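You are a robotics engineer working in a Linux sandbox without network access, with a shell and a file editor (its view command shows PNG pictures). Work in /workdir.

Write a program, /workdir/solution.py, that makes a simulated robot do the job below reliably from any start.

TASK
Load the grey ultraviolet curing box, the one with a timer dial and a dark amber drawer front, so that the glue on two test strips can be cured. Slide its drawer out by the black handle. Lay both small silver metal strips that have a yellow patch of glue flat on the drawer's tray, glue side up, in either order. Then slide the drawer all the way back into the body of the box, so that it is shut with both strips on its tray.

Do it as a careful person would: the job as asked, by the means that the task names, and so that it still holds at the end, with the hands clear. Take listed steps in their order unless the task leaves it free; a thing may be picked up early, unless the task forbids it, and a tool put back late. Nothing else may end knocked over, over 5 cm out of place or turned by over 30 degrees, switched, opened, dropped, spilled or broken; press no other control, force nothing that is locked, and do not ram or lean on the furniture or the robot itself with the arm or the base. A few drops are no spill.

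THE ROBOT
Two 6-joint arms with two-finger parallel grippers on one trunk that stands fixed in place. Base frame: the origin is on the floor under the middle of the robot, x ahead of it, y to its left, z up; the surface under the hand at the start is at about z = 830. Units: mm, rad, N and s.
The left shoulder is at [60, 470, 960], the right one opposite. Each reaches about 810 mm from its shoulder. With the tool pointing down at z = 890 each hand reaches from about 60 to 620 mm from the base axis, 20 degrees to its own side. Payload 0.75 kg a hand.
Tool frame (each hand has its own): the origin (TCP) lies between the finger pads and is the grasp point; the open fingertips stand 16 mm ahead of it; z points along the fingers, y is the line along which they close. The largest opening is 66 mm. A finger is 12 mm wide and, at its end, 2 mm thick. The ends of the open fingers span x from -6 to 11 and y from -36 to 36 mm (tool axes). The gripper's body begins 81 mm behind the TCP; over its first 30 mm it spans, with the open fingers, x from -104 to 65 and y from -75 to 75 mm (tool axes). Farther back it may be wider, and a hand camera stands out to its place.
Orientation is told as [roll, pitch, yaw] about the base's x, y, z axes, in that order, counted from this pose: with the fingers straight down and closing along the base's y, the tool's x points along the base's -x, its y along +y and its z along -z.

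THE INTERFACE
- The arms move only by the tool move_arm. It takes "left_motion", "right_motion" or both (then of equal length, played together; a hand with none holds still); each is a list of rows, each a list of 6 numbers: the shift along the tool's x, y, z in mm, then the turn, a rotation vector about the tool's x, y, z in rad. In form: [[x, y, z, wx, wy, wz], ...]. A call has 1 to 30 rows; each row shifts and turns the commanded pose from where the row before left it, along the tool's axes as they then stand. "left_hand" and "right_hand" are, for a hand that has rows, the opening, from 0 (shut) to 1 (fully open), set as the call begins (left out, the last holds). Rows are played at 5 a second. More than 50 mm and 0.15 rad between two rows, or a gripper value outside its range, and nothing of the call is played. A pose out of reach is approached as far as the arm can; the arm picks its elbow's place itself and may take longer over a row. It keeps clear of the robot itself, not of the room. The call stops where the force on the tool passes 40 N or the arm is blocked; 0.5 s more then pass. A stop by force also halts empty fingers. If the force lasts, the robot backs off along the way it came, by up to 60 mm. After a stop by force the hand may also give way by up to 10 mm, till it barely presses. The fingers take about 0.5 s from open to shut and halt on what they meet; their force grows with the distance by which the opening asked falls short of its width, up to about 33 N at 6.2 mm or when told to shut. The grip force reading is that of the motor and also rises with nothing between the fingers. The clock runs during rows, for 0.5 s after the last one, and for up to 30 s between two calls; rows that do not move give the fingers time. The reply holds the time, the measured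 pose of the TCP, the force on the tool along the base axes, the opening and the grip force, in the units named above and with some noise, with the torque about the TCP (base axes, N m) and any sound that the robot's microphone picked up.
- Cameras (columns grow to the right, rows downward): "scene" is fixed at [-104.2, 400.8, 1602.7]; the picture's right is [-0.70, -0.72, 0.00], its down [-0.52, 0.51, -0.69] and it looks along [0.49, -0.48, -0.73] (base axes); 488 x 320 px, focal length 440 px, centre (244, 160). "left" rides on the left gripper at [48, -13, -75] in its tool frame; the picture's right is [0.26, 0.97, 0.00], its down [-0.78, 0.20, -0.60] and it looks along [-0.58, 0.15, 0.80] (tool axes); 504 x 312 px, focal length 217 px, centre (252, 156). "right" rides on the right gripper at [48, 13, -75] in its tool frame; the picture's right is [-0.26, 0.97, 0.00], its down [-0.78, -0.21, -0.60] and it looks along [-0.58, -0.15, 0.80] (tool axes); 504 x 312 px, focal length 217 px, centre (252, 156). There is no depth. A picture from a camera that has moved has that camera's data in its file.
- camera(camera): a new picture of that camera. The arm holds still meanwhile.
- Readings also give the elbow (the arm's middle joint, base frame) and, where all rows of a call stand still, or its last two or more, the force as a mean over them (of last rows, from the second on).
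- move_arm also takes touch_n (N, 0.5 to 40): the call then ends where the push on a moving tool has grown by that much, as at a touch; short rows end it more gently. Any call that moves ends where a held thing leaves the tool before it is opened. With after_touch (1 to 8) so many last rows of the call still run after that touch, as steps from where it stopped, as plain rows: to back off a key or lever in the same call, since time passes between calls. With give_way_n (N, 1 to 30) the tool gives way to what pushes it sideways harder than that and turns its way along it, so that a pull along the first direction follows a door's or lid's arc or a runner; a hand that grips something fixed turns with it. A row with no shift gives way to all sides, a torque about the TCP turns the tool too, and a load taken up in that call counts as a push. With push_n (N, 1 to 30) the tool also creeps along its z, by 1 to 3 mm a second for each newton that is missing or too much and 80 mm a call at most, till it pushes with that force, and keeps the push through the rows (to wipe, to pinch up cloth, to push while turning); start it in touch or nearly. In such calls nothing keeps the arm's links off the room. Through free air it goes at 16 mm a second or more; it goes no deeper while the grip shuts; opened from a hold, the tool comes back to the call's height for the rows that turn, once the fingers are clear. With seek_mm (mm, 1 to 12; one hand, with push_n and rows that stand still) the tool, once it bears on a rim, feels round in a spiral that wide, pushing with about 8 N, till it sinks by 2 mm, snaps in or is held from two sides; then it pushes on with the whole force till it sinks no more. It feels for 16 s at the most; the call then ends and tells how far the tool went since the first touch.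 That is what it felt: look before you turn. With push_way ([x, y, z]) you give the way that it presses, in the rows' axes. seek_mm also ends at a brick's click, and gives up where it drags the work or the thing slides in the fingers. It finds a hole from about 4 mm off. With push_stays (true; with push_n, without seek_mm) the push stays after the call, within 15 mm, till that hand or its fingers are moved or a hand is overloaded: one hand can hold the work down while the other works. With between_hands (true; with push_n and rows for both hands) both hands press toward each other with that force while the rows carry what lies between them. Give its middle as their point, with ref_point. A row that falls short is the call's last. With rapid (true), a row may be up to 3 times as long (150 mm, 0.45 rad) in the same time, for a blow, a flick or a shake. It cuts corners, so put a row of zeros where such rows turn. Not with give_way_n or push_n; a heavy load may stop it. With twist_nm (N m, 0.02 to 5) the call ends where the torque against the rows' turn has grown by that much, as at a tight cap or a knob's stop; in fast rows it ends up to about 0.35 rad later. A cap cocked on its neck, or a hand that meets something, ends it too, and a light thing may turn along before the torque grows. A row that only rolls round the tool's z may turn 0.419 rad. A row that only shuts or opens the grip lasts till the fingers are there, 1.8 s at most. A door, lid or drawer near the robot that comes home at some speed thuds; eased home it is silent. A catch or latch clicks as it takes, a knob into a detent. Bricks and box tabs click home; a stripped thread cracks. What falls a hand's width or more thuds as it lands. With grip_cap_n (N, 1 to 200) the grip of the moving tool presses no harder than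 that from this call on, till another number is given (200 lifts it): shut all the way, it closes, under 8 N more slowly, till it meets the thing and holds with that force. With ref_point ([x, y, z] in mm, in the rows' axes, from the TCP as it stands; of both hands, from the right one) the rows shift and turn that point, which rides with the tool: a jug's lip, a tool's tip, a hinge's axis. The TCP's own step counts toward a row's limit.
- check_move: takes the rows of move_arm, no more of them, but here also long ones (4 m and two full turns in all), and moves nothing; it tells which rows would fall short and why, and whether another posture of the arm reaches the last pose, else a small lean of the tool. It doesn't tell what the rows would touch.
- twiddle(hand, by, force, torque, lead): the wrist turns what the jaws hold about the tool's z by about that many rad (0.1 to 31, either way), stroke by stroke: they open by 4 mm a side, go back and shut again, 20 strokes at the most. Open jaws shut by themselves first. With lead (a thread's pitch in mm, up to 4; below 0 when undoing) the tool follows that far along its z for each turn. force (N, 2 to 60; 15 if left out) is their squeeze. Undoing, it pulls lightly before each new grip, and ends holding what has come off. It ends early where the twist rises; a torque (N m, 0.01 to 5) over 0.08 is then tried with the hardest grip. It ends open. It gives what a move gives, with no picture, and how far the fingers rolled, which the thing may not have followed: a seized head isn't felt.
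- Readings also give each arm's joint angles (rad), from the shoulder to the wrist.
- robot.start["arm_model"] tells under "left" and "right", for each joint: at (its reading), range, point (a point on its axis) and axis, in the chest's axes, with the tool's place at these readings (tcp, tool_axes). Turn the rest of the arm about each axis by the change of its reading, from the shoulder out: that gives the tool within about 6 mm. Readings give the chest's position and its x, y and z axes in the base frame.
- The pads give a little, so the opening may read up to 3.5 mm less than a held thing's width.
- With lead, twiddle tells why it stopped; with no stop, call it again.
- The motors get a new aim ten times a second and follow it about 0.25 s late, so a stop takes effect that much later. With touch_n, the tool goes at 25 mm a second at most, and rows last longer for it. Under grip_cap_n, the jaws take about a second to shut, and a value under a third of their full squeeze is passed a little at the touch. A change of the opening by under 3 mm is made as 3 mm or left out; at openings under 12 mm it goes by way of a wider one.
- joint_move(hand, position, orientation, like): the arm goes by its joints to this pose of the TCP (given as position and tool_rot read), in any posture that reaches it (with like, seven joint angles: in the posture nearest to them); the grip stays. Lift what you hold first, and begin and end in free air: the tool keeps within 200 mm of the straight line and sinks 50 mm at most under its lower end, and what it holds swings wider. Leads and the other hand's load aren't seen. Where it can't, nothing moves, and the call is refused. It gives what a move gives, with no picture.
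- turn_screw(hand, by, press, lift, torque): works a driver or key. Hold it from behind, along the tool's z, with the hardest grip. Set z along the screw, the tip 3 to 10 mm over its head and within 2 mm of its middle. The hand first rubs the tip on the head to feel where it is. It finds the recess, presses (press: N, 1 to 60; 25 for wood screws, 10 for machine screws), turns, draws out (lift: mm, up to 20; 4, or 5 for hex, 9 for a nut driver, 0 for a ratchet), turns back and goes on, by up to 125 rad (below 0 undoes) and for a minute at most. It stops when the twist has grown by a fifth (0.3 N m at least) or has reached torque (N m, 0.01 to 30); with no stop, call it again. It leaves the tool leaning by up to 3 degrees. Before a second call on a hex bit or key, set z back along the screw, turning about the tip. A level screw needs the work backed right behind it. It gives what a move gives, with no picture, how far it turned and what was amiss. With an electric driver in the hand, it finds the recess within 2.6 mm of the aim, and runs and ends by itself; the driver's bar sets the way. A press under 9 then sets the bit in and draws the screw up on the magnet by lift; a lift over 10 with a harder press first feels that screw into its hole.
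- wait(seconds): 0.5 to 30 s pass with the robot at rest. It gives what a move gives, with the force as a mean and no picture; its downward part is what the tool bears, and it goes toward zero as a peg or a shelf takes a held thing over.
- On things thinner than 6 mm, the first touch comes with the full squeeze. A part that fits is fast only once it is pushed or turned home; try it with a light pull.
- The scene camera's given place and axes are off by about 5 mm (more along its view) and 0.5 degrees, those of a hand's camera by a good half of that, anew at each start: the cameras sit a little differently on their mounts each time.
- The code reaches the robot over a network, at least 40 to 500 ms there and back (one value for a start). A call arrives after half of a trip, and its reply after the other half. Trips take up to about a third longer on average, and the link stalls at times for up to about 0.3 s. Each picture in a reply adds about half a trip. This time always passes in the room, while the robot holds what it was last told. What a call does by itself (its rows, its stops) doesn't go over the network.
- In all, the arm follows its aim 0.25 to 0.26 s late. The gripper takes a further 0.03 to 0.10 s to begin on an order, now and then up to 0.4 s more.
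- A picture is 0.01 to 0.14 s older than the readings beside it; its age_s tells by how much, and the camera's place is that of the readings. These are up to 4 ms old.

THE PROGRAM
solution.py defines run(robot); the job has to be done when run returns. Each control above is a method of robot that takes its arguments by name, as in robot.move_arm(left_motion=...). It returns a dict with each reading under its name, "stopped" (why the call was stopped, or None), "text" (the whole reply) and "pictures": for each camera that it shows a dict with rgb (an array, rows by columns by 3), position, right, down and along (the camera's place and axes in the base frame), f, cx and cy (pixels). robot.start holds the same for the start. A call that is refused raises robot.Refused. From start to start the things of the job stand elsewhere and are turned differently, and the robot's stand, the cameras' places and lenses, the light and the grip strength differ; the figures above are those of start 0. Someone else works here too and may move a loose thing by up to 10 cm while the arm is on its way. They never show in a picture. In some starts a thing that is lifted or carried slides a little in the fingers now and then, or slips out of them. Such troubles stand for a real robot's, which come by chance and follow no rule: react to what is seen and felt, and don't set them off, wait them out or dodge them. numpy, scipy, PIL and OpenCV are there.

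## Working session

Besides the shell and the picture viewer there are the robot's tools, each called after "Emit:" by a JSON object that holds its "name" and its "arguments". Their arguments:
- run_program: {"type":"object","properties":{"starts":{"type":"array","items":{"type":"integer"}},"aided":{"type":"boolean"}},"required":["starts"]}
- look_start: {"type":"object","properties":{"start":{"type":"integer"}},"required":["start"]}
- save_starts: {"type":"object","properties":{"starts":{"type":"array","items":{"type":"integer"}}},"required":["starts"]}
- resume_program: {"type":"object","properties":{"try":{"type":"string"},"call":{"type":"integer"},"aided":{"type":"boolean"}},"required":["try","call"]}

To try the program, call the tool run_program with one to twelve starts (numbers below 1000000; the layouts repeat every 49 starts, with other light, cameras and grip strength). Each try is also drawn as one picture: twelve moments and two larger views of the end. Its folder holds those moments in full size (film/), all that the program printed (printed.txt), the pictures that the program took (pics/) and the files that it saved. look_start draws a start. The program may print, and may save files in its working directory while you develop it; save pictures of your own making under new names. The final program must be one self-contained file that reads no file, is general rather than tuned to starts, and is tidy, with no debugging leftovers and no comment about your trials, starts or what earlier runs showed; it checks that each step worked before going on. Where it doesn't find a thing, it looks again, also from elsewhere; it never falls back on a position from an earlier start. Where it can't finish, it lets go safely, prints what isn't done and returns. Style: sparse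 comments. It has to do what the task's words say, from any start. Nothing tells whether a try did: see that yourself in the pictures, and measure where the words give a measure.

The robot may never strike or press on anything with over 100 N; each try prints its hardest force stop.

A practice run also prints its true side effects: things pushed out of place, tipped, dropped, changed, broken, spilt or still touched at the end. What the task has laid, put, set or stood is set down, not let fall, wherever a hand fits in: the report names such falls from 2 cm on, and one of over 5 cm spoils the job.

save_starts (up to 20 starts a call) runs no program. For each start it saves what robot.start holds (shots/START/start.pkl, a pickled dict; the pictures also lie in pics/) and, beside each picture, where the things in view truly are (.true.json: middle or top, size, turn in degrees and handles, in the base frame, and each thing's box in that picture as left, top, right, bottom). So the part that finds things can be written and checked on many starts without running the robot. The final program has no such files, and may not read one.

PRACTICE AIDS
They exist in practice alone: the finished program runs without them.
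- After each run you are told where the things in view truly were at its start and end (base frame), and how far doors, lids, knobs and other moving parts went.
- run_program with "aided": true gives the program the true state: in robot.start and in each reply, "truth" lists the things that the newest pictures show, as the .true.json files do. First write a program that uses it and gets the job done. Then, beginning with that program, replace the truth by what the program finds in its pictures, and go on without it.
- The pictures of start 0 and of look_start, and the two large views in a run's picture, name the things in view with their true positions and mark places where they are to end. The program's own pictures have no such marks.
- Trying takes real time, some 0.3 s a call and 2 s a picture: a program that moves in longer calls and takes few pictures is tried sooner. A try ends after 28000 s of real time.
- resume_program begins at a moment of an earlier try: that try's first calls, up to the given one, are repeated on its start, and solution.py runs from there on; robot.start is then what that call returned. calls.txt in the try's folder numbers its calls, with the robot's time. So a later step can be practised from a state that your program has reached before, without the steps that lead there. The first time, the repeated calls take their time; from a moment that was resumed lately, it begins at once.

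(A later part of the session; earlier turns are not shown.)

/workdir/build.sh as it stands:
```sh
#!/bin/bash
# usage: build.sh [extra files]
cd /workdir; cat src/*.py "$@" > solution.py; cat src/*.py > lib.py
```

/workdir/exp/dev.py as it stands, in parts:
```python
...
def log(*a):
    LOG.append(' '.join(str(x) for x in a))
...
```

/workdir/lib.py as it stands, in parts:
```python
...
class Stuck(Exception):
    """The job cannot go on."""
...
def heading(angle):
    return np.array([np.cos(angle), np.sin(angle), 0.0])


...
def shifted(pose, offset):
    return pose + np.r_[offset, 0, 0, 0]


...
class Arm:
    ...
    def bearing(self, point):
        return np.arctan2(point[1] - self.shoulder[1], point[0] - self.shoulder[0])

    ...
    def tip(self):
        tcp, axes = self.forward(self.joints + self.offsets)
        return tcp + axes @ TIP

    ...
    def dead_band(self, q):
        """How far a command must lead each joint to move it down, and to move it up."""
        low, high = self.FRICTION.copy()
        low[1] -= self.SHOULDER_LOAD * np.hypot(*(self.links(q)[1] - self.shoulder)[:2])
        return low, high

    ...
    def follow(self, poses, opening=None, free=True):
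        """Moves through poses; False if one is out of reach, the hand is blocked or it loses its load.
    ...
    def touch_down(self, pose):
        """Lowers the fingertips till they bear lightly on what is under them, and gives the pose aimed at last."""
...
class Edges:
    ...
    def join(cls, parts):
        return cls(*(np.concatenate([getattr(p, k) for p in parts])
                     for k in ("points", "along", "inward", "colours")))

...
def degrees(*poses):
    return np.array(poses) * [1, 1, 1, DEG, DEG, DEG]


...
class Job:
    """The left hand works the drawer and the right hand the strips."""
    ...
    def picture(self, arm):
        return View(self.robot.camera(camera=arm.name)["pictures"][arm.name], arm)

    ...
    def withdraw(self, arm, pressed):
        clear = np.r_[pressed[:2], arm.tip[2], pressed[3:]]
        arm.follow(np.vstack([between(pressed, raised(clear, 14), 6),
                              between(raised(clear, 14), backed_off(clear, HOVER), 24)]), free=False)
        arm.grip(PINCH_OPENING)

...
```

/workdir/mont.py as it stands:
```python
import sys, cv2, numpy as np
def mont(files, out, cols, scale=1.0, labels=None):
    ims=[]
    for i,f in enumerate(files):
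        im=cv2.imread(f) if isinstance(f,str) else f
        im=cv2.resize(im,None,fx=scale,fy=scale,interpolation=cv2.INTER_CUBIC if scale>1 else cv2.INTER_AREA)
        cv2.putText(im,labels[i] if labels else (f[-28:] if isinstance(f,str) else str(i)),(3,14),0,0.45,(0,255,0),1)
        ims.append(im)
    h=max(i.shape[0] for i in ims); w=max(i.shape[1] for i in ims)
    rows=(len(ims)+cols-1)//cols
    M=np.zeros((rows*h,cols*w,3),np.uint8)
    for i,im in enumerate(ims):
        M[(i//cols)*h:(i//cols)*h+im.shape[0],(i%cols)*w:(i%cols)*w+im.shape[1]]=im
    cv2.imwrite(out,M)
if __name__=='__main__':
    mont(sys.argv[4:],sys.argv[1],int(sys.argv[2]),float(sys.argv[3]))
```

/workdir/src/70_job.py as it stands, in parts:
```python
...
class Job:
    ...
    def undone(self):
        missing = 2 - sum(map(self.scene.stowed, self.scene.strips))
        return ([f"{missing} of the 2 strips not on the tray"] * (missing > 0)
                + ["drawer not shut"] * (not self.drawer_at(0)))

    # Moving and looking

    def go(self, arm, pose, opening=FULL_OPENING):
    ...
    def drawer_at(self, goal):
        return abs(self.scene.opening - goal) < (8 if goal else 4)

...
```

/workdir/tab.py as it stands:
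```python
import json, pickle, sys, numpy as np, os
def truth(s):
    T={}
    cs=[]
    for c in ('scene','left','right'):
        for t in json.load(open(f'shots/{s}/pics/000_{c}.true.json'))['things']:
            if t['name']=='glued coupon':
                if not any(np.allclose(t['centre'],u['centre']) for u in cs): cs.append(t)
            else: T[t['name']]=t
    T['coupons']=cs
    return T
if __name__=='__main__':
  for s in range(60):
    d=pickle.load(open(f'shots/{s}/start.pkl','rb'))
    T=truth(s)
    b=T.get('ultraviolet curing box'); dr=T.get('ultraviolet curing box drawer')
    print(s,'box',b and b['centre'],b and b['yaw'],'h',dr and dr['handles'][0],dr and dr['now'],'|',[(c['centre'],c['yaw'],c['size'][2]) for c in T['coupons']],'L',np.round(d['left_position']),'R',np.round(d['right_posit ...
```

Emit:
{"name": "run_program", "arguments": {"starts": [4,6,44,39,43,27], "aided": true}}

```text
start 4: the program ran to its end; ended at 576 s after 346 calls; force stops 0; side effects: none; picture: runs/018_start4/film.png
truly, at the start (base frame, mm): ultraviolet curing box drawer middle [687.0, 200.0, 867.0], slid to 0.0 (shut 0.0, open 200.0); glued coupon middle [533.0, -91.0, 834.0], turned 54.0 degrees; glued coupon middle [636.0, -124.0, 835.0], turned 53.0 degrees; ultraviolet curing box start button middle [597.0, 250.0, 978.0], slid to -0.0 (shut 0.0, open 3.0); ultraviolet curing box power button middle [597.0, 315.0, 978.0], slid to -0.0 (shut 0.0, open 3.0); ultraviolet curing box timer dial middle [590.0, 100.0, 1002.0], turned to 0.0 degrees (shut 0.0, open 160.0); moisture analyser power button middle [565.0, -250.0, 903.0], slid to -0.0 (shut 0.0, open 3.0); ultraviolet curing box middle [750.0, 200.0, 945.0], turned -90.0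 degrees; moisture analyser start button middle [565.0, -350.0, 903.0], slid to -0.0 (shut 0.0, open 3.0)
truly, at the end (base frame, mm): ultraviolet curing box drawer middle [687.0, 200.0, 867.0], slid to 0.0 (shut 0.0, open 200.0); glued coupon middle [516.0, 3.0, 834.0], turned 56.0 degrees; glued coupon middle [636.0, -124.0, 835.0], turned 53.0 degrees; moisture analyser start button middle [565.0, -350.0, 903.0], slid to -0.0 (shut 0.0, open 3.0); moisture analyser power button middle [565.0, -250.0, 903.0], slid to -0.0 (shut 0.0, open 3.0); sheet mould middle [577.0, 560.0, 841.0], turned -90.0 degrees; mould top plate middle [646.0, 560.0, 853.0], turned -90.0 degrees; ultraviolet curing box start button middle [597.0, 250.0, 978.0], slid to -0.0 (shut 0.0, open 3.0); moisture analyser lid middle [698.0, -300.0, 964.0], turned to -0.0 degrees (shut 0.0, open 85.0)
truly, parts that move: ultraviolet curing box drawer slides from 0 (shut) to 200 (open) mm: 0 at the start, 0 to 0 on the way, 0 at the end; ultraviolet curing box start button slides from 0 (shut) to 3 (open) mm: -0 at the start, -0 to -0 on the way, -0 at the end; ultraviolet curing box power button slides from 0 (shut) to 3 (open) mm: -0 at the start, -0 to -0 on the way, -0 at the end; ultraviolet curing box timer dial turns from 0 (shut) to 160 (open) degrees: 0 at the start, 0 to 0 on the way, 0 at the end; moisture analyser power button slides from 0 (shut) to 3 (open) mm: -0 at the start, -0 to -0 on the way, -0 at the end; moisture analyser start button slides from 0 (shut) to 3 (open) mm: -0 at the start, -0 to -0 on the way, -0 at the end; moisture analyser lid turns from 0 (shut) to 85 (open) degrees: -0 at the start, -0 to -0 on the way, -0 at the end; sixth compounding bench drawer slides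 from 0 (shut) to 360 (open) mm: 0 at the start, 0 to 0 on the way, 0 at the end
Trouble: the strips do not get onto the tray
Not done: 2 of the 2 strips not on the tray
i d i d i d i d i d i d i d i d i d i d i d i d i d i d i d i d i d i d i d i d i d i d i d i d i | calls 346 pics 79 cpu 28

start 6: the program ran to its end; ended at 468 s after 315 calls; force stops 0; side effects: none; picture: runs/018_start6/film.png
truly, at the start (base frame, mm): ultraviolet curing box drawer middle [687.0, 200.0, 867.0], slid to 0.0 (shut 0.0, open 200.0); glued coupon middle [530.0, -84.0, 834.0], turned 12.0 degrees; glued coupon middle [662.0, -120.0, 835.0], turned -155.0 degrees; ultraviolet curing box start button middle [597.0, 250.0, 978.0], slid to -0.0 (shut 0.0, open 3.0); ultraviolet curing box timer dial middle [590.0, 100.0, 1002.0], turned to 0.0 degrees (shut 0.0, open 160.0); ultraviolet curing box power button middle [597.0, 315.0, 978.0], slid to -0.0 (shut 0.0, open 3.0); moisture analyser power button middle [565.0, -250.0, 903.0], slid to -0.0 (shut 0.0, open 3.0); ultraviolet curing box middle [750.0, 200.0, 945.0], turned -90.0 degrees; sixth compounding bench drawer middle [532.0, 145.0, 659.0], slid to 0.0 (shut 0.0, open 360.0)
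truly, at the end (base frame, mm): ultraviolet curing box drawer middle [687.0, 200.0, 867.0], slid to 0.0 (shut 0.0, open 200.0); glued coupon middle [530.0, -84.0, 834.0], turned 12.0 degrees; glued coupon middle [661.0, -121.0, 835.0], turned -154.0 degrees; moisture analyser power button middle [565.0, -250.0, 903.0], slid to -0.0 (shut 0.0, open 3.0); moisture analyser start button middle [565.0, -350.0, 903.0], slid to -0.0 (shut 0.0, open 3.0); sheet mould middle [577.0, 560.0, 841.0], turned -90.0 degrees; ultraviolet curing box start button middle [597.0, 250.0, 978.0], slid to -0.0 (shut 0.0, open 3.0); mould top plate middle [646.0, 560.0, 853.0], turned -90.0 degrees; moisture analyser lid middle [698.0, -300.0, 964.0], turned to -0.0 degrees (shut 0.0, open 85.0)
truly, parts that move: ultraviolet curing box drawer slides from 0 (shut) to 200 (open) mm: 0 at the start, 0 to 0 on the way, 0 at the end; ultraviolet curing box start button slides from 0 (shut) to 3 (open) mm: -0 at the start, -0 to -0 on the way, -0 at the end; ultraviolet curing box timer dial turns from 0 (shut) to 160 (open) degrees: 0 at the start, 0 to 0 on the way, 0 at the end; ultraviolet curing box power button slides from 0 (shut) to 3 (open) mm: -0 at the start, -0 to -0 on the way, -0 at the end; moisture analyser power button slides from 0 (shut) to 3 (open) mm: -0 at the start, -0 to -0 on the way, -0 at the end; sixth compounding bench drawer slides from 0 (shut) to 360 (open) mm: 0 at the start, 0 to 0 on the way, 0 at the end; moisture analyser lid turns from 0 (shut) to 85 (open) degrees: -0 at the start, -0 to -0 on the way, -0 at the end; moisture analyser start button slides from 0 (shut) to 3 (open) mm: -0 at the start, -0 to -0 on the way, -0 at the end
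Trouble: the strips do not get onto the tray
Not done: 2 of the 2 strips not on the tray
i d i d d d d i d d d d d d d d d d i d d d d d d d d d | calls 315 pics 58 cpu 23

start 44: the program crashed; ended at 259 s after 129 calls; force stops 1, the hardest at 40 N; side effects: none; picture: runs/018_start44/film.png
truly, at the start (base frame, mm): ultraviolet curing box drawer middle [687.0, 200.0, 867.0], slid to 0.0 (shut 0.0, open 200.0); glued coupon middle [457.0, 1.0, 834.0], turned -151.0 degrees; glued coupon middle [442.0, -78.0, 835.0], turned 26.0 degrees; ultraviolet curing box start button middle [597.0, 250.0, 978.0], slid to -0.0 (shut 0.0, open 3.0); ultraviolet curing box power button middle [597.0, 315.0, 978.0], slid to -0.0 (shut 0.0, open 3.0); ultraviolet curing box timer dial middle [590.0, 100.0, 1002.0], turned to 0.0 degrees (shut 0.0, open 160.0); moisture analyser power button middle [565.0, -250.0, 903.0], slid to -0.0 (shut 0.0, open 3.0); ultraviolet curing box middle [750.0, 200.0, 945.0], turned -90.0 degrees; sixth compounding bench drawer middle [532.0, 145.0, 659.0], slid to 0.0 (shut 0.0, open 360.0)
truly, at the end (base frame, mm): ultraviolet curing box drawer middle [687.0, 200.0, 867.0], slid to 0.0 (shut 0.0, open 200.0); moisture analyser start button middle [565.0, -350.0, 903.0], slid to -0.0 (shut 0.0, open 3.0); moisture analyser power button middle [565.0, -250.0, 903.0], slid to -0.0 (shut 0.0, open 3.0); sheet mould middle [577.0, 560.0, 841.0], turned -90.0 degrees; ultraviolet curing box start button middle [597.0, 250.0, 978.0], slid to -0.0 (shut 0.0, open 3.0); mould top plate middle [646.0, 560.0, 853.0], turned -90.0 degrees; compression button middle [528.0, -520.0, 836.0], turned -95.0 degrees;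 moisture analyser lid middle [698.0, -300.0, 964.0], turned to -0.0 degrees (shut 0.0, open 85.0)
truly, parts that move: ultraviolet curing box drawer slides from 0 (shut) to 200 (open) mm: 0 at the start, 0 to 200 on the way, 0 at the end; ultraviolet curing box start button slides from 0 (shut) to 3 (open) mm: -0 at the start, -0 to -0 on the way, -0 at the end; ultraviolet curing box power button slides from 0 (shut) to 3 (open) mm: -0 at the start, -0 to -0 on the way, -0 at the end; ultraviolet curing box timer dial turns from 0 (shut) to 160 (open) degrees: 0 at the start, 0 to 0 on the way, 0 at the end; moisture analyser power button slides from 0 (shut) to 3 (open) mm: -0 at the start, -0 to -0 on the way, -0 at the end; sixth compounding bench drawer slides from 0 (shut) to 360 (open) mm: 0 at the start, 0 to 0 on the way, 0 at the end; moisture analyser lid turns from 0 (shut) to 85 (open) degrees: -0 at the start, -0 to -0 on the way, -0 at the end; moisture analyser start button slides from 0 (shut) to 3 (open) mm: -0 at the start, -0 to -0 on the way, -0 at the end
i r (1) O (198) i T T i (199) S (1) | calls 129 pics 21 cpu 5 F
Traceback (most recent call last):
  File "solution.py", line 1604, in run
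    final_run(r)
    ~~~~~~~~~^^^
  File "solution.py", line 1528, in run
    undone = job.undone()
  File "solution.py", line 1224, in undone
    return ([f"{missing} of the 2 strips not on the tray"] * (missing > 0)
            ~~~~~~~~~~~~~~~~~~~~~~~~~~~~~~~~~~~~~~~~~~~~~~~^~~~~~~~~~~~~~~
TypeError: can't multiply sequence by non-int of type 'numpy.bool'

start 39: the program crashed; ended at 309 s after 156 calls; force stops 0; side effects: none; picture: runs/018_start39/film.png
truly, at the start (base frame, mm): ultraviolet curing box drawer middle [587.0, 150.0, 867.0], slid to 0.0 (shut 0.0, open 200.0); glued coupon middle [439.0, -54.0, 834.0], turned 142.0 degrees; glued coupon middle [679.0, -61.0, 835.0], turned 175.0 degrees; ultraviolet curing box timer dial middle [490.0, 50.0, 1002.0], turned to 0.0 degrees (shut 0.0, open 160.0); hot press pump lever middle [513.0, 895.0, 1073.0], turned to -0.0 degrees (shut 0.0, open 28.0); sheet mould middle [477.0, 710.0, 841.0], turned -90.0 degrees; mould top plate middle [546.0, 710.0, 853.0], turned -90.0 degrees; sheet mould middle [477.0, 510.0, 841.0], turned -90.0 degrees; mould top plate middle [546.0, 510.0, 853.0], turned -90.0 degrees; ultraviolet curing box middle [650.0, 150.0, 945.0], turned -90.0 degrees; moisture analyser lid middle [598.0, -350.0, 964.0], turned to -0.0 degrees (shut 0.0, open 85.0); sixth compounding bench drawer middle [432.0, 95.0, 659.0], slid to 0.0 (shut 0.0, open 360.0)
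truly, at the end (base frame, mm): ultraviolet curing box drawer middle [587.0, 150.0, 867.0], slid to 0.0 (shut 0.0, open 200.0); moisture analyser power button middle [465.0, -300.0, 903.0], slid to -0.0 (shut 0.0, open 3.0); moisture analyser start button middle [465.0, -400.0, 903.0], slid to -0.0 (shut 0.0, open 3.0); sheet mould middle [477.0, 510.0, 841.0], turned -90.0 degrees; mould top plate middle [546.0, 510.0, 853.0], turned -90.0 degrees; moisture analyser lid middle [598.0, -350.0, 964.0], turned to -0.0 degrees (shut 0.0, open 85.0); ultraviolet curing box start button middle [498.0, 200.0, 978.0], slid to -0.0 (shut 0.0, open 3.0); sheet mould middle [477.0, 710.0, 841.0], turned -90.0 degrees; mould top plate middle [546.0, 710.0, 853.0], turned -90.0 degrees; moisture analyser middle [600.0, -350.0, 905.0], turned -90.0 degrees; ultraviolet curing box timer dial middle [490.0, 50.0, 1002.0], turned to 0.0 degrees (shut 0.0, open 160.0)
truly, parts that move: ultraviolet curing box drawer slides from 0 (shut) to 200 (open) mm: 0 at the start, 0 to 200 on the way, 0 at the end; ultraviolet curing box timer dial turns from 0 (shut) to 160 (open) degrees: 0 at the start, 0 to 0 on the way, 0 at the end; hot press pump lever turns from 0 (shut) to 28 (open) degrees: -0 at the start, -0 to -0 on the way, -0 at the end; moisture analyser lid turns from 0 (shut) to 85 (open) degrees: -0 at the start, -0 to -0 on the way, -0 at the end; sixth compounding bench drawer slides from 0 (shut) to 360 (open) mm: 0 at the start, 0 to 0 on the way, 0 at the end; ultraviolet curing box start button slides from 0 (shut) to 3 (open) mm: -0 at the start, -0 to -0 on the way, -0 at the end; ultraviolet curing box power button slides from 0 (shut) to 3 (open) mm: -0 at the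 start, -0 to -0 on the way, -0 at the end; moisture analyser power button slides from 0 (shut) to 3 (open) mm: -0 at the start, -0 to -0 on the way, -0 at the end
i r d d d (1) O (199) T T (199) S (1) | calls 156 pics 25 cpu 16 
Traceback (most recent call last):
  File "solution.py", line 1604, in run
    final_run(r)
    ~~~~~~~~~^^^
  File "solution.py", line 1528, in run
    undone = job.undone()
  File "solution.py", line 1224, in undone
    return ([f"{missing} of the 2 strips not on the tray"] * (missing > 0)
            ~~~~~~~~~~~~~~~~~~~~~~~~~~~~~~~~~~~~~~~~~~~~~~~^~~~~~~~~~~~~~~
TypeError: can't multiply sequence by non-int of type 'numpy.bool'

start 43: the program crashed; ended at 221 s after 107 calls; force stops 0; side effects: none; picture: runs/018_start43/film.png
truly, at the start (base frame, mm): ultraviolet curing box drawer middle [687.0, 100.0, 867.0], slid to 0.0 (shut 0.0, open 200.0); glued coupon middle [496.0, -227.0, 834.0], turned -32.0 degrees; glued coupon middle [683.0, -254.0, 835.0], turned 148.0 degrees; ultraviolet curing box timer dial middle [590.0, 0.0, 1002.0], turned to 0.0 degrees (shut 0.0, open 160.0); hot press pump lever middle [613.0, 845.0, 1073.0], turned to -0.0 degrees (shut 0.0, open 28.0); sheet mould middle [577.0, 660.0, 841.0], turned -90.0 degrees; mould top plate middle [646.0, 660.0, 853.0], turned -90.0 degrees; moisture analyser power button middle [565.0, -350.0, 903.0], slid to -0.0 (shut 0.0, open 3.0); sheet mould middle [577.0, 460.0, 841.0], turned -90.0 degrees; moisture analyser start button middle [565.0, -450.0, 903.0], slid to -0.0 (shut 0.0, open 3.0); mould top plate middle [646.0, 460.0, 853.0], turned -90.0 degrees
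truly, at the end (base frame, mm): ultraviolet curing box drawer middle [687.0, 100.0, 867.0], slid to 0.0 (shut 0.0, open 200.0); moisture analyser power button middle [565.0, -350.0, 903.0], slid to -0.0 (shut 0.0, open 3.0); moisture analyser start button middle [565.0, -450.0, 903.0], slid to -0.0 (shut 0.0, open 3.0); sheet mould middle [577.0, 460.0, 841.0], turned -90.0 degrees; mould top plate middle [646.0, 460.0, 853.0], turned -90.0 degrees; sheet mould middle [577.0, 660.0, 841.0], turned -90.0 degrees; mould top plate middle [646.0, 660.0, 853.0], turned -90.0 degrees; ultraviolet curing box timer dial middle [590.0, 0.0, 1002.0], turned to 0.0 degrees (shut 0.0, open 160.0); moisture analyser lid middle [698.0, -400.0, 964.0], turned to -0.0 degrees (shut 0.0, open 85.0)
truly, parts that move: ultraviolet curing box drawer slides from 0 (shut) to 200 (open) mm: 0 at the start, 0 to 200 on the way, 0 at the end; ultraviolet curing box timer dial turns from 0 (shut) to 160 (open) degrees: 0 at the start, 0 to 0 on the way, 0 at the end; hot press pump lever turns from 0 (shut) to 28 (open) degrees: -0 at the start, -0 to -0 on the way, -0 at the end; moisture analyser power button slides from 0 (shut) to 3 (open) mm: -0 at the start, -0 to -0 on the way, -0 at the end; moisture analyser start button slides from 0 (shut) to 3 (open) mm: -0 at the start, -0 to -0 on the way, -0 at the end; moisture analyser lid turns from 0 (shut) to 85 (open) degrees: -0 at the start, -0 to -0 on the way, -0 at the end; ultraviolet curing box start button slides from 0 (shut) to 3 (open) mm: -0 at the start, -0 to -0 on the way, -0 at the end; ultraviolet curing box power button slides from 0 (shut) to 3 (open) mm: -0 at the start, -0 to -0 on the way, -0 at the end
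i d (1) O (198) T T i (199) S (1) | calls 107 pics 18 cpu 6 
Traceback (most recent call last):
  File "solution.py", line 1604, in run
    final_run(r)
    ~~~~~~~~~^^^
  File "solution.py", line 1528, in run
    undone = job.undone()
  File "solution.py", line 1224, in undone
    return ([f"{missing} of the 2 strips not on the tray"] * (missing > 0)
            ~~~~~~~~~~~~~~~~~~~~~~~~~~~~~~~~~~~~~~~~~~~~~~~^~~~~~~~~~~~~~~
TypeError: can't multiply sequence by non-int of type 'numpy.bool'

start 27: the program ran to its end; ended at 115 s after 60 calls; force stops 0; side effects: none; picture: runs/018_start27/film.png
truly, at the start (base frame, mm): ultraviolet curing box drawer middle [687.0, 150.0, 867.0], slid to 0.0 (shut 0.0, open 200.0); glued coupon middle [565.0, -47.0, 834.0], turned 166.0 degrees; glued coupon middle [716.0, -103.0, 835.0], turned -38.0 degrees; ultraviolet curing box start button middle [597.0, 200.0, 978.0], slid to -0.0 (shut 0.0, open 3.0); ultraviolet curing box power button middle [597.0, 265.0, 978.0], slid to -0.0 (shut 0.0, open 3.0); ultraviolet curing box timer dial middle [590.0, 50.0, 1002.0], turned to 0.0 degrees (shut 0.0, open 160.0); moisture analyser power button middle [565.0, -300.0, 903.0], slid to -0.0 (shut 0.0, open 3.0); ultraviolet curing box middle [750.0, 150.0, 945.0], turned -90.0 degrees; sheet mould middle [577.0, 510.0, 841.0], turned -90.0 degrees
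truly, at the end (base frame, mm): ultraviolet curing box drawer middle [687.0, 150.0, 867.0], slid to 0.0 (shut 0.0, open 200.0); glued coupon middle [494.0, -89.0, 834.0], turned 164.0 degrees; glued coupon middle [743.0, -57.0, 835.0], turned -35.0 degrees; moisture analyser power button middle [565.0, -300.0, 903.0], slid to -0.0 (shut 0.0, open 3.0); moisture analyser start button middle [565.0, -400.0, 903.0], slid to -0.0 (shut 0.0, open 3.0); sheet mould middle [577.0, 510.0, 841.0], turned -90.0 degrees; mould top plate middle [646.0, 510.0, 853.0], turned -90.0 degrees; ultraviolet curing box start button middle [597.0, 200.0, 978.0], slid to -0.0 (shut 0.0, open 3.0); sheet mould middle [577.0, 710.0, 841.0], turned -90.0 degrees; moisture analyser lid middle [698.0, -350.0, 964.0], turned to -0.0 degrees (shut 0.0, open 85.0); mould top plate middle [646.0, 710.0, 853.0], turned -90.0 degrees
truly, parts that move: ultraviolet curing box drawer slides from 0 (shut) to 200 (open) mm: 0 at the start, 0 to 0 on the way, 0 at the end; ultraviolet curing box start button slides from 0 (shut) to 3 (open) mm: -0 at the start, -0 to -0 on the way, -0 at the end; ultraviolet curing box power button slides from 0 (shut) to 3 (open) mm: -0 at the start, -0 to -0 on the way, -0 at the end; ultraviolet curing box timer dial turns from 0 (shut) to 160 (open) degrees: 0 at the start, 0 to 0 on the way, 0 at the end; moisture analyser power button slides from 0 (shut) to 3 (open) mm: -0 at the start, -0 to -0 on the way, -0 at the end; moisture analyser lid turns from 0 (shut) to 85 (open) degrees: -0 at the start, -0 to -0 on the way, -0 at the end; moisture analyser start button slides from 0 (shut) to 3 (open) mm: -0 at the start, -0 to -0 on the way, -0 at the end; sixth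 compounding bench drawer slides from 0 (shut) to 360 (open) mm: 0 at the start, 0 to 0 on the way, 0 at the end
Trouble: a strip is out of reach
Not done: 2 of the 2 strips not on the tray
i d i i d | calls 60 pics 18 cpu 9
```

```bash
cd /workdir && python - <<'EOF'
def sub(path, a, b):
    s = open(path).read()
    assert s.count(a) == 1, (path, s.count(a), a)
    open(path, 'w').write(s.replace(a, b))
sub('src/70_job.py','''        missing = 2 - sum(map(self.scene.stowed, self.scene.strips))
        return ([f"{missing} of the 2 strips not on the tray"] * (missing > 0)
                + ["drawer not shut"] * (not self.drawer_at(0)))
''','''        missing = 2 - sum(map(self.scene.stowed, self.scene.strips))
        if missing:
            yield f"{missing} of the 2 strips not on the tray"
        if not self.drawer_at(0):
            yield "drawer not shut"
''')
sub('src/70_job.py','''    undone = job.undone()
    print("Not done: " + "; ".join(undone) if undone''','''    undone = "; ".join(job.undone())
    print("Not done: " + undone if undone''')
EOF
grep -v "^  seen [0-9]* \[\]" runs/018_start4/log.txt | cut -c1-170 | sed -n 6,48p; echo; grep -v "^  seen [0-9]* \[\]" runs/018_start27/log.txt | cut -c1-170 | sed -n '6,$p' | head -70
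```

```text
box (557 202 0 1) [True, True, True, True, True] [ 0.1 -0.4 -0.2 -1.8  1.4 -2.4] [-0.3 -0.4 -0.3  1.5  1.6  3.2]
 pic 14 right [389 -131 1009 -9 35 0]
   fit (527 -91 827 54) 1.00 d321
  seen 14 ['(527 -91 830 54)'] hints 6 [([533.0, -91.0, 834.0], 54.0), ([636.0, -124.0, 835.0], 53.0)]
analyser [array([  -9.5, -447.7,  906. ])]
 inspect [ 636.7 -106.8  836.5]
 pic 16 right [533 -106 903 7 29 0]
   fit (554 -58 830 -126) 0.04 d157
   fit (633 -123 831 54) 1.00 d232
  seen 16 ['(633 -123 830 54)'] hints 5 [([533.0, -91.0, 834.0], 54.0), ([636.0, -124.0, 835.0], 53.0)]
SHIFT 17 drag (633 -123 830 54) -> (605 -95 830 54) [620 -141 837 -24 46 0] [592 -113 837 -24 46 0] 0
 pic 18 right [587 -125 868 -24 46 0]
   fit (631 -124 833 54) 1.00 d159
  seen 18 ['(631 -124 830 54)'] hints 5 [([516.0, 3.0, 834.0], 56.0), ([636.0, -124.0, 835.0], 53.0)]
  presettle 19 [ 0.4  1.  -2.4] bend 37
  touch 22 aim 5 [-0.   3.9  4.9] [3.5, 5.2, 6.0]
  grip 25 right 46.0 46.4
 pic 26 right [556 -96 874 -24 46 0]
   fit (666 -126 830 149) 0.24 d195
 inspect [610.9 -99.1 830. ]
  grip 28 right 66.0 66.0
 pic 29 right [536 -129 922 34 15 0]
   fit (507 6 834 57) 0.00 d248
   fit (632 -120 833 53) 1.00 d241
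  seen 29 ['(632 -120 830 53)'] hints 2 [([516.0, 3.0, 834.0], 56.0), ([636.0, -124.0, 835.0], 53.0)]
SHIFT 30 drag (632 -120 830 53) -> (597 -100 830 53) [618 -137 837 -24 46 0] [584 -117 837 -24 46 0] 0
 pic 31 right [584 -121 871 -24 46 0]
   fit (631 -124 833 54) 1.00 d163
  seen 31 ['(631 -124 830 54)'] hints 2 [([516.0, 3.0, 834.0], 56.0), ([636.0, -124.0, 835.0], 53.0)]
  presettle 32 [-0.5  1.5 -2.6] bend 38
  touch 37 aim 3 [0.8 1.8 4.6] [-2.6, -2.3, 7.2]
  grip 40 right 46.0 45.9
 pic 41 right [550 -105 873 -24 46 0]
   fit (632 -125 832 54) 0.00 d196
 inspect [ 600.  -100.8  830. ]
  grip 43 right 66.0 66.0
 pic 44 right [526 -130 925 34 15 0]
   fit (507 8 832 57) 0.00 d253
   fit (632 -120 832 53) 1.00 d250
  seen 44 ['(632 -120 830 53)'] hints 2 [([516.0, 3.0, 834.0], 56.0), ([636.0, -124.0, 835.0], 53.0)]
SHIFT 45 drag (632 -120 830 53) -> (598 -100 830 53) [619 -137 837 -24 46 0] [584 -117 837 -24 46 0] 0
 pic 46 right [586 -122 872 -24 46 0]
   fit (631 -125 833 54) 1.00 d162

box (564 153 0 1) [True, True, True, True, True] [ 0.8  0.2 -0.7 -1.4  1.3 -0.7] [ 1.2 -0.3 -0.1 -2.1 -2.4  0. ]
 pic 14 right [399 -181 1009 -9 35 0]
   fit (574 -44 830 167) 1.00 d244
  seen 10 ['(574 -44 830 167)'] hints 5 
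   fit (573 -45 829 167) 1.00 d243
  seen 12 ['(573 -45 830 167)'] hints 5 
   fit (561 -27 830 -123) 0.40 d340
analyser [array([ -15.3, -444. ,  906. ])]
 inspect [ 733.5 -107.8  836.5]
 pic 16 right [621 -99 878 3 44 0]
   fit (736 -105 826 -40) 1.00 d226
  seen 16 ['(736 -105 830 -40)'] hints 3 [([565.0, -47.0, 834.0], 166.0), ([716.0, -103.0, 835.0], -38.0)]
SHIFT 17 drag (573 -45 830 167) -> (502 -116 830 167) [594 -50 837 10 54 0] [524 -121 837 10 54 0] 0
 pic 18 right [554 -55 865 10 54 0]
   fit (577 -49 830 166) 0.71 d114
  seen 18 ['(577 -49 830 166)'] hints 4 [([565.0, -47.0, 834.0], 166.0), ([716.0, -103.0, 835.0], -38.0)]
  presettle 19 [-0.9  0.6 -1. ] bend 56
  touch 22 aim 5 [ 0.5 -0.   5.3] [1.1, 1.4, 6.3]
  grip 27 right 46.0 45.9
 pic 28 right [485 -132 868 10 54 0]
 inspect [ 502.2 -112.1  830. ]
  grip 30 right 66.0 66.0
 pic 31 right [452 -87 941 -11 -0 0]
   fit (571 -37 830 166) 0.00 d245
 pic 34 right [487 -163 941 89 0 0]
   fit (566 -40 834 166) 1.00 d276
  seen 34 ['(566 -40 830 166)'] hints 5 [([565.0, -47.0, 834.0], 166.0), ([716.0, -103.0, 835.0], -38.0)]
SHIFT 36 drag (736 -105 830 -40) -> (669 -86 830 -40) [719 -91 837 23 54 0] [652 -72 837 23 54 0] 0
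 pic 37 right [682 -106 867 23 54 0]
 inspect [ 736.4 -104.6  830. ]
  grip 39 right 66.0 66.0
 pic 40 right [555 -87 956 3 30 0]
   fit (747 -51 828 -35) 1.00 d339
  seen 40 ['(747 -51 830 -35)'] hints 6 [([565.0, -47.0, 834.0], 166.0), ([743.0, -57.0, 835.0], -35.0)]
 pic 42 right [566 -166 953 28 30 0]
   fit (578 -43 830 166) 0.46 d247
 pic 44 right [624 -98 872 3 45 0]
SHIFT 45 drag (566 -40 830 166) -> (495 -111 830 166) [587 -46 837 10 54 0] [516 -116 837 10 54 0] 0
 pic 46 right [546 -54 866 11 54 0]
   fit (580 -50 831 166) 0.92 d122
  seen 46 ['(580 -50 830 166)'] hints 9 [([565.0, -47.0, 834.0], 166.0), ([743.0, -57.0, 835.0], -35.0)]
SHIFT 47 drag (580 -50 830 166) -> (493 -100 830 166) [601 -55 837 9 54 0] [515 -105 837 9 54 0] 0
 pic 48 right [561 -64 868 9 54 0]
   fit (577 -49 831 166) 0.71 d111
  seen 48 ['(577 -49 830 166)'] hints 9 [([565.0, -47.0, 834.0], 166.0), ([743.0, -57.0, 835.0], -35.0)]
  presettle 49 [0.9 0.9 0.8] bend 55
  touch 53 aim 3 [0.1 0.3 5.8] [-2.3, -3.3, 7.4]
  grip 57 right 46.0 45.9
 pic 58 right [470 -111 872 9 54 0]
   fit (509 -92 830 164) 0.79 d131
  seen 58 ['(509 -92 830 164)'] hints 1 [([494.0, -89.0, 834.0], 164.0), ([743.0, -57.0, 835.0], -35.0)]
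Traceback (most recent call last):
  File "solution.py", line 1596, in jd2
    try: jd(job)
         ~~^^^^^
  File "solution.py", line 1559, in g
    o = f(*a, **k)
  File "solution.py", line 1208, in do
    self.advance()
    ~~~~~~~~~~~~^^
  File "solution.py", line 1385, in advance
    return self.uncover("a strip is out of reach")
           ~~~~~~~~~~~~^^^^^^^^^^^^^^^^^^^^^^^^^^^
  File "solution.py", line 1368, in uncover
    raise Stuck(trouble)
<run_path>.Stuck: a strip is out of reach

  grip 60 right 66.0 66.0
```

```bash
cd /workdir && cat tmp/calls.py; python tmp/calls.py 018_start4 18-25; grep -h "touch\|SHIFT" runs/018_start6/log.txt | head -12 | cut -c1-150; grep -h "touch\|SHIFT\|seen.*(" runs/018_start39/log.txt | cut -c1-170; python tmp/rl.py 018_start4 18 26 29 31
```

```text
from rl import *
d=pickle.load(open(f'runs/{sys.argv[1]}/data.pkl','rb')); C=d['calls']
ns=[]
for a in sys.argv[2:]:
    lo,hi=(a.split('-')*2)[:2] if '-' not in a else a.split('-'); ns+=range(int(lo),int(hi)+1)
if not ns:
    for i,(n,k,o) in enumerate(C):
        if o.get('stopped'): ns+=range(i-1,i+3)
for i in ns:
    n,k,o=C[i-1]
    if n!='move_arm': print(i,n); continue
    h='left' if 'left_motion' in k else 'right'; rows=np.array(k[h+'_motion'])
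    print(i,h[0],len(rows),'sum',np.r_[rows[:,:3].sum(0),np.degrees(rows[:,3:].sum(0))],'pos',np.array(o[h+'_position']),'F',o[h+'_contact_force'],'T',o[h+'_wrist_torque'],'q',np.degrees(o[h+'_joint angles'])[[0,1,3,4,5,6]],'w',o[h+'_width'],'STOP' if o['stopped'] else '')
18 camera
19 r 6 sum [-11.7  -3.7  40.2  -0.4   0.4   0.1] pos [ 613.2 -131.6  862.6] F [-16.4, -14.6, 2.5] T [-0.33, 0.1, -0.32] q [ 43.1  56.5  48.1 -48.2  61.8  80.4] w 0.0 
20 r 5 sum [12.8 -0.9  4.9  0.3 -0.1 -0.8] pos [ 611.6 -129.7  853.8] F [5.3, 5.2, 5.6] T [-0.2, 0.25, -0.38] q [ 43.4  57.2  48.7 -49.   61.1  81.9] w 0.0 
21 r 3 sum [ 1.5  0.1  1.3 -0.   0.  -0. ] pos [ 611.8 -129.7  853.1] F [2.5, 3.3, 5.8] T [-0.21, 0.23, -0.33] q [ 43.4  57.2  48.8 -49.3  61.   82.1] w 0.0 
22 r 3 sum [ 1.5  0.1  1.3 -0.   0.  -0. ] pos [ 612.1 -129.7  853. ] F [3.5, 5.2, 6.0] T [-0.22, 0.22, -0.34] q [ 43.5  57.3  48.8 -49.5  60.9  82.3] w 0.0 
23 r 7 sum [ 24.8  18.4 -24.6  -0.   -0.4   0.8] pos [ 590.1 -108.8  849.3] F [-17.2, -23.5, 5.3] T [0.24, -0.1, 0.29] q [ 46.7  58.   48.4 -50.2  63.8  85.3] w 0.0 
24 r 8 sum [-22.7   0.7 -68.9  -1.1  -0.7   1.2] pos [549.9 -86.8 883.8] F [19.8, 22.2, -5.1] T [0.36, 0.02, 0.29] q [ 51.1  52.   53.2 -49.6  67.2  86.9] w 0.0 
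25 r 4 sum [0. 0. 0. 0. 0. 0.] pos [549.5 -87.3 884. ] F [18.4, 23.3, -4.6] T [-0.14, 0.0, -0.05] q [ 51.1  51.8  53.4 -49.6  67.2  86.9] w 46.4 
SHIFT 17 drag (668 -121 830 -156) -> (640 -93 830 -156) [681 -115 837 -5 54 0] [652 -87 837 -5 54 0] 0
  touch 23 aim 5 [-0.2  2.9  2.2] [-8.9, -7.8, 6.8]
SHIFT 32 drag (667 -120 830 -155) -> (647 -85 830 -155) [687 -110 837 0 54 0] [667 -76 837 0 54 0] 0
  touch 39 aim 1 [-0.3  2.   2.4] [-4.6, -3.7, 6.5]
SHIFT 44 drag (668 -122 830 -157) -> (640 -93 830 -157) [681 -116 837 -5 54 0] [653 -88 837 -5 54 0] 0
  touch 50 aim 3 [-0.6  1.8  3. ] [-10.6, -9.5, 5.8]
SHIFT 55 drag (669 -122 830 -158) -> (640 -94 830 -158) [682 -117 837 -5 54 0] [653 -88 837 -5 54 0] 0
  touch 62 aim 1 [-0.   1.5  2. ] [-0.7, -0.1, 6.8]
SHIFT 67 drag (669 -122 830 -157) -> (640 -94 830 -157) [682 -116 837 -5 54 0] [653 -88 837 -5 54 0] 0
  touch 74 aim 1 [ 1.2 -0.3  3. ] [-3.9, -2.5, 7.1]
SHIFT 83 drag (666 -120 830 -154) -> (646 -86 830 -154) [686 -111 837 -0 54 0] [666 -76 837 -0 54 0] 0
  touch 90 aim 1 [0.  1.8 1.9] [-2.7, -2.7, 5.9]
  seen 8 ['(431 -54 830 141)'] hints 2 
  seen 10 ['(435 -54 830 141)'] hints 3 
  seen 12 ['(437 -53 830 141)'] hints 3 
  seen 14 ['(434 -54 830 141)'] hints 4 
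  seen 16 [] hints 4 [([439.0, -54.0, 834.0], 142.0), ([679.0, -61.0, 835.0], 175.0)]
  seen 18 ['(670 -61 830 173)'] hints 3 [([439.0, -54.0, 834.0], 142.0), ([679.0, -61.0, 835.0], 175.0)]
SHIFT 19 carry (434 -54 830 141) -> (444 -119 830 164) [454 -70 834 -39 50 0] [468 -126 834 -16 50 0] 2
  seen 20 ['(436 -55 830 142)'] hints 3 [([439.0, -54.0, 834.0], 142.0), ([679.0, -61.0, 835.0], 175.0)]
  touch 25 aim 3 [0.8 0.8 3.5] [-5.5, -10.7, 6.9]
  touch 33 aim 3 [0.4 0.7 3.1] [0.4, -0.3, 6.8]
  seen 37 ['(444 -119 830 164)'] hints 0 [([446.0, -119.0, 834.0], 165.0), ([679.0, -61.0, 835.0], 175.0)]
SHIFT 38 drag (670 -61 830 173) -> (635 -81 830 173) [684 -62 837 34 46 0] [649 -82 837 34 46 0] 0
  seen 39 ['(673 -58 830 174)'] hints 0 [([446.0, -119.0, 834.0], 165.0), ([679.0, -61.0, 835.0], 175.0)]
SHIFT 40 drag (673 -58 830 174) -> (633 -58 830 174) [687 -59 837 29 50 0] [647 -59 837 29 50 0] 0
  seen 41 ['(674 -59 830 174)'] hints 0 [([446.0, -119.0, 834.0], 165.0), ([679.0, -61.0, 835.0], 175.0)]
  touch 51 aim 1 [1.  1.7 4.4] [5.8, 4.0, 7.4]
  seen 55 ['(631 -59 830 173)'] hints 0 [([446.0, -119.0, 834.0], 165.0), ([640.0, -58.0, 835.0], 174.0)]
SHIFT 56 drag (631 -59 830 173) -> (596 -79 830 173) [653 -61 837 41 42 0] [618 -81 837 41 42 0] 0
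  seen 57 ['(632 -57 830 173)'] hints 0 [([446.0, -119.0, 834.0], 165.0), ([640.0, -58.0, 835.0], 174.0)]
  touch 64 aim 1 [ 1.7 -0.6  4.5] [-13.4, -8.5, 6.7]
  seen 68 ['(597 -76 830 173)'] hints 0 [([446.0, -119.0, 834.0], 165.0), ([605.0, -76.0, 835.0], 175.0)]
SHIFT 69 drag (597 -76 830 173) -> (547 -125 830 173) [618 -78 837 21 42 0] [569 -128 837 21 42 0] 0
  seen 70 ['(599 -74 830 173)'] hints 0 [([446.0, -119.0, 834.0], 165.0), ([605.0, -76.0, 835.0], 175.0)]
  touch 74 aim 5 [-0.3  0.5  5.3] [1.1, 0.3, 5.7]
  seen 79 ['(557 -123 830 172)'] hints 0 [([446.0, -119.0, 834.0], 165.0), ([557.0, -125.0, 835.0], 174.0)]
SHIFT 97 carry (444 -119 830 164) -> (397 127 862 -131) [467 -126 833 -16 36 0] [413 145 865 49 36 0] 3
  seen 98 ['(441 -118 830 164)'] hints 1 [([446.0, -119.0, 834.0], 165.0), ([557.0, -125.0, 835.0], 174.0)]
  touch 104 aim 1 [1.  0.2 3.7] [1.1, 4.4, 9.2]
  touch 113 aim 3 [ 3.7 -1.1  4.4] [10.5, 22.2, 2.8]
  seen 117 ['(402 128 862 -130)'] hints 0 [([404.0, 124.0, 866.0], -131.0), ([557.0, -125.0, 835.0], 174.0)]
SHIFT 119 carry (557 -123 830 172) -> (420 75 862 -141) [582 -126 833 -8 42 0] [439 91 865 39 42 0] 4
  seen 120 ['(554 -125 830 173)'] hints 0 [([404.0, 124.0, 866.0], -131.0), ([557.0, -125.0, 835.0], 174.0)]
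  touch 125 aim 3 [-0.6  1.2  3.5] [2.8, 3.4, 9.2]
  touch 137 aim 3 [1.4 0.4 4.9] [-2.5, -4.6, 7.7]
  seen 141 ['(427 79 862 -139)', '(404 130 862 -133)'] hints 0 [([404.0, 124.0, 866.0], -131.0), ([426.0, 74.0, 867.0], -140.0)]
```

View /workdir/tmp/m.png

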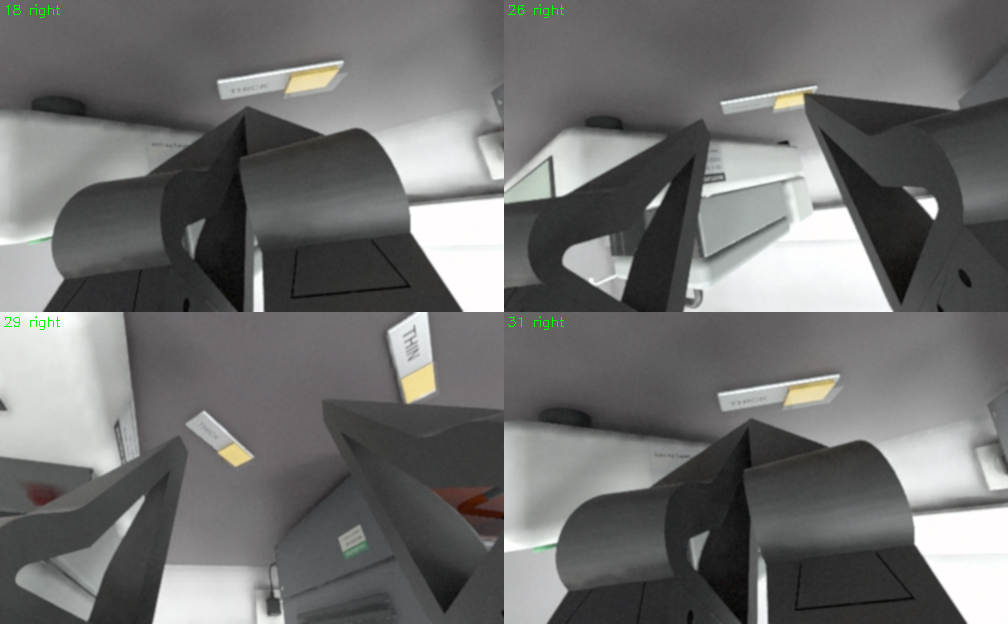

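```bash
cd /workdir && cat > exp/e7.py <<'EOF'


_n = [0]
def exp_drag(self, arm, move, start):
    k = _n[0]; _n[0] += 1
    press, way = [(9, move.target.origin - move.strip.origin), (18, move.target.origin - move.strip.origin), (9, -30 * heading(arm.bearing(start)))][k]
    pose = arm.touch_down(start)
    self.picture(arm)
    pressed = np.r_[pose[:2], arm.tip[2] - press, pose[3:]]
    def rep(t):
        self.picture(arm)
        log('EXP', k, t, arm.tip - start[:3], arm.reply['right_contact_force'], 'lead', np.degrees(arm.command - arm.joints), 'band', np.degrees(arm.dead_band(arm.joints))[:, 1:3].ravel(), [t['centre'] for t in self.robot.truth if t['name'] == 'glued coupon'])
    arm.follow([pressed, pressed], free=False); rep('pressed')
    for f in (0.25, 0.5, 1):
        pose = shifted(pressed, way * f)
        arm.follow([pose], free=False); rep(f)
    if k == 2:
        self.withdraw(arm, pose)
        raise Stuck('end')
    return pose, move.strip.origin
Job.drag = exp_drag
EOF
./build.sh exp/dev.py exp/e7.py
```

```text
(no output)
```

Emit:
{"name": "run_program", "arguments": {"starts": [4,6], "aided": true}}

```text
start 4: the program ran to its end; ended at 116 s after 88 calls; force stops 0; side effects: none; picture: runs/019_start4/film.png
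truly, at the start (base frame, mm): ultraviolet curing box drawer middle [687.0, 200.0, 867.0], slid to 0.0 (shut 0.0, open 200.0); glued coupon middle [533.0, -91.0, 834.0], turned 54.0 degrees; glued coupon middle [636.0, -124.0, 835.0], turned 53.0 degrees; ultraviolet curing box start button middle [597.0, 250.0, 978.0], slid to -0.0 (shut 0.0, open 3.0); ultraviolet curing box power button middle [597.0, 315.0, 978.0], slid to -0.0 (shut 0.0, open 3.0); ultraviolet curing box timer dial middle [590.0, 100.0, 1002.0], turned to 0.0 degrees (shut 0.0, open 160.0); moisture analyser power button middle [565.0, -250.0, 903.0], slid to -0.0 (shut 0.0, open 3.0); ultraviolet curing box middle [750.0, 200.0, 945.0], turned -90.0 degrees; moisture analyser start button middle [565.0, -350.0, 903.0], slid to -0.0 (shut 0.0, open 3.0)
truly, at the end (base frame, mm): ultraviolet curing box drawer middle [687.0, 200.0, 867.0], slid to 0.0 (shut 0.0, open 200.0); glued coupon middle [533.0, -91.0, 834.0], turned 54.0 degrees; glued coupon middle [637.0, -125.0, 835.0], turned 54.0 degrees; moisture analyser start button middle [565.0, -350.0, 903.0], slid to -0.0 (shut 0.0, open 3.0); moisture analyser power button middle [565.0, -250.0, 903.0], slid to -0.0 (shut 0.0, open 3.0); sheet mould middle [577.0, 560.0, 841.0], turned -90.0 degrees; mould top plate middle [646.0, 560.0, 853.0], turned -90.0 degrees; ultraviolet curing box start button middle [597.0, 250.0, 978.0], slid to -0.0 (shut 0.0, open 3.0); moisture analyser lid middle [698.0, -300.0, 964.0], turned to -0.0 degrees (shut 0.0, open 85.0)
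truly, parts that move: ultraviolet curing box drawer slides from 0 (shut) to 200 (open) mm: 0 at the start, 0 to 0 on the way, 0 at the end; ultraviolet curing box start button slides from 0 (shut) to 3 (open) mm: -0 at the start, -0 to -0 on the way, -0 at the end; ultraviolet curing box power button slides from 0 (shut) to 3 (open) mm: -0 at the start, -0 to -0 on the way, -0 at the end; ultraviolet curing box timer dial turns from 0 (shut) to 160 (open) degrees: 0 at the start, 0 to 0 on the way, 0 at the end; moisture analyser power button slides from 0 (shut) to 3 (open) mm: -0 at the start, -0 to -0 on the way, -0 at the end; moisture analyser start button slides from 0 (shut) to 3 (open) mm: -0 at the start, -0 to -0 on the way, -0 at the end; moisture analyser lid turns from 0 (shut) to 85 (open) degrees: -0 at the start, -0 to -0 on the way, -0 at the end; sixth compounding bench drawer slides from 0 (shut) to 360 (open) mm: 0 at the start, 0 to 0 on the way, 0 at the end
Trouble: end
Not done: 2 of the 2 strips not on the tray
i d i d i d | calls 88 pics 30 cpu 6

start 6: the program ran to its end; ended at 81 s after 52 calls; force stops 0; side effects: none; picture: runs/019_start6/film.png
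truly, at the start (base frame, mm): ultraviolet curing box drawer middle [687.0, 200.0, 867.0], slid to 0.0 (shut 0.0, open 200.0); glued coupon middle [530.0, -84.0, 834.0], turned 12.0 degrees; glued coupon middle [662.0, -120.0, 835.0], turned -155.0 degrees; ultraviolet curing box start button middle [597.0, 250.0, 978.0], slid to -0.0 (shut 0.0, open 3.0); ultraviolet curing box timer dial middle [590.0, 100.0, 1002.0], turned to 0.0 degrees (shut 0.0, open 160.0); ultraviolet curing box power button middle [597.0, 315.0, 978.0], slid to -0.0 (shut 0.0, open 3.0); moisture analyser power button middle [565.0, -250.0, 903.0], slid to -0.0 (shut 0.0, open 3.0); ultraviolet curing box middle [750.0, 200.0, 945.0], turned -90.0 degrees; sixth compounding bench drawer middle [532.0, 145.0, 659.0], slid to 0.0 (shut 0.0, open 360.0)
truly, at the end (base frame, mm): ultraviolet curing box drawer middle [687.0, 200.0, 867.0], slid to 0.0 (shut 0.0, open 200.0); glued coupon middle [530.0, -84.0, 834.0], turned 12.0 degrees; glued coupon middle [736.0, -110.0, 835.0], turned -154.0 degrees; moisture analyser start button middle [565.0, -350.0, 903.0], slid to -0.0 (shut 0.0, open 3.0); moisture analyser power button middle [565.0, -250.0, 903.0], slid to -0.0 (shut 0.0, open 3.0); sheet mould middle [577.0, 560.0, 841.0], turned -90.0 degrees; ultraviolet curing box start button middle [597.0, 250.0, 978.0], slid to -0.0 (shut 0.0, open 3.0); mould top plate middle [646.0, 560.0, 853.0], turned -90.0 degrees; moisture analyser lid middle [698.0, -300.0, 964.0], turned to -0.0 degrees (shut 0.0, open 85.0)
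truly, parts that move: ultraviolet curing box drawer slides from 0 (shut) to 200 (open) mm: 0 at the start, 0 to 0 on the way, 0 at the end; ultraviolet curing box start button slides from 0 (shut) to 3 (open) mm: -0 at the start, -0 to -0 on the way, -0 at the end; ultraviolet curing box timer dial turns from 0 (shut) to 160 (open) degrees: 0 at the start, 0 to 0 on the way, 0 at the end; ultraviolet curing box power button slides from 0 (shut) to 3 (open) mm: -0 at the start, -0 to -0 on the way, -0 at the end; moisture analyser power button slides from 0 (shut) to 3 (open) mm: -0 at the start, -0 to -0 on the way, -0 at the end; sixth compounding bench drawer slides from 0 (shut) to 360 (open) mm: 0 at the start, 0 to 0 on the way, 0 at the end; moisture analyser lid turns from 0 (shut) to 85 (open) degrees: -0 at the start, -0 to -0 on the way, -0 at the end; moisture analyser start button slides from 0 (shut) to 3 (open) mm: -0 at the start, -0 to -0 on the way, -0 at the end
Trouble: a strip is out of reach
Not done: 2 of the 2 strips not on the tray
i d i i | calls 52 pics 19 cpu 6
```

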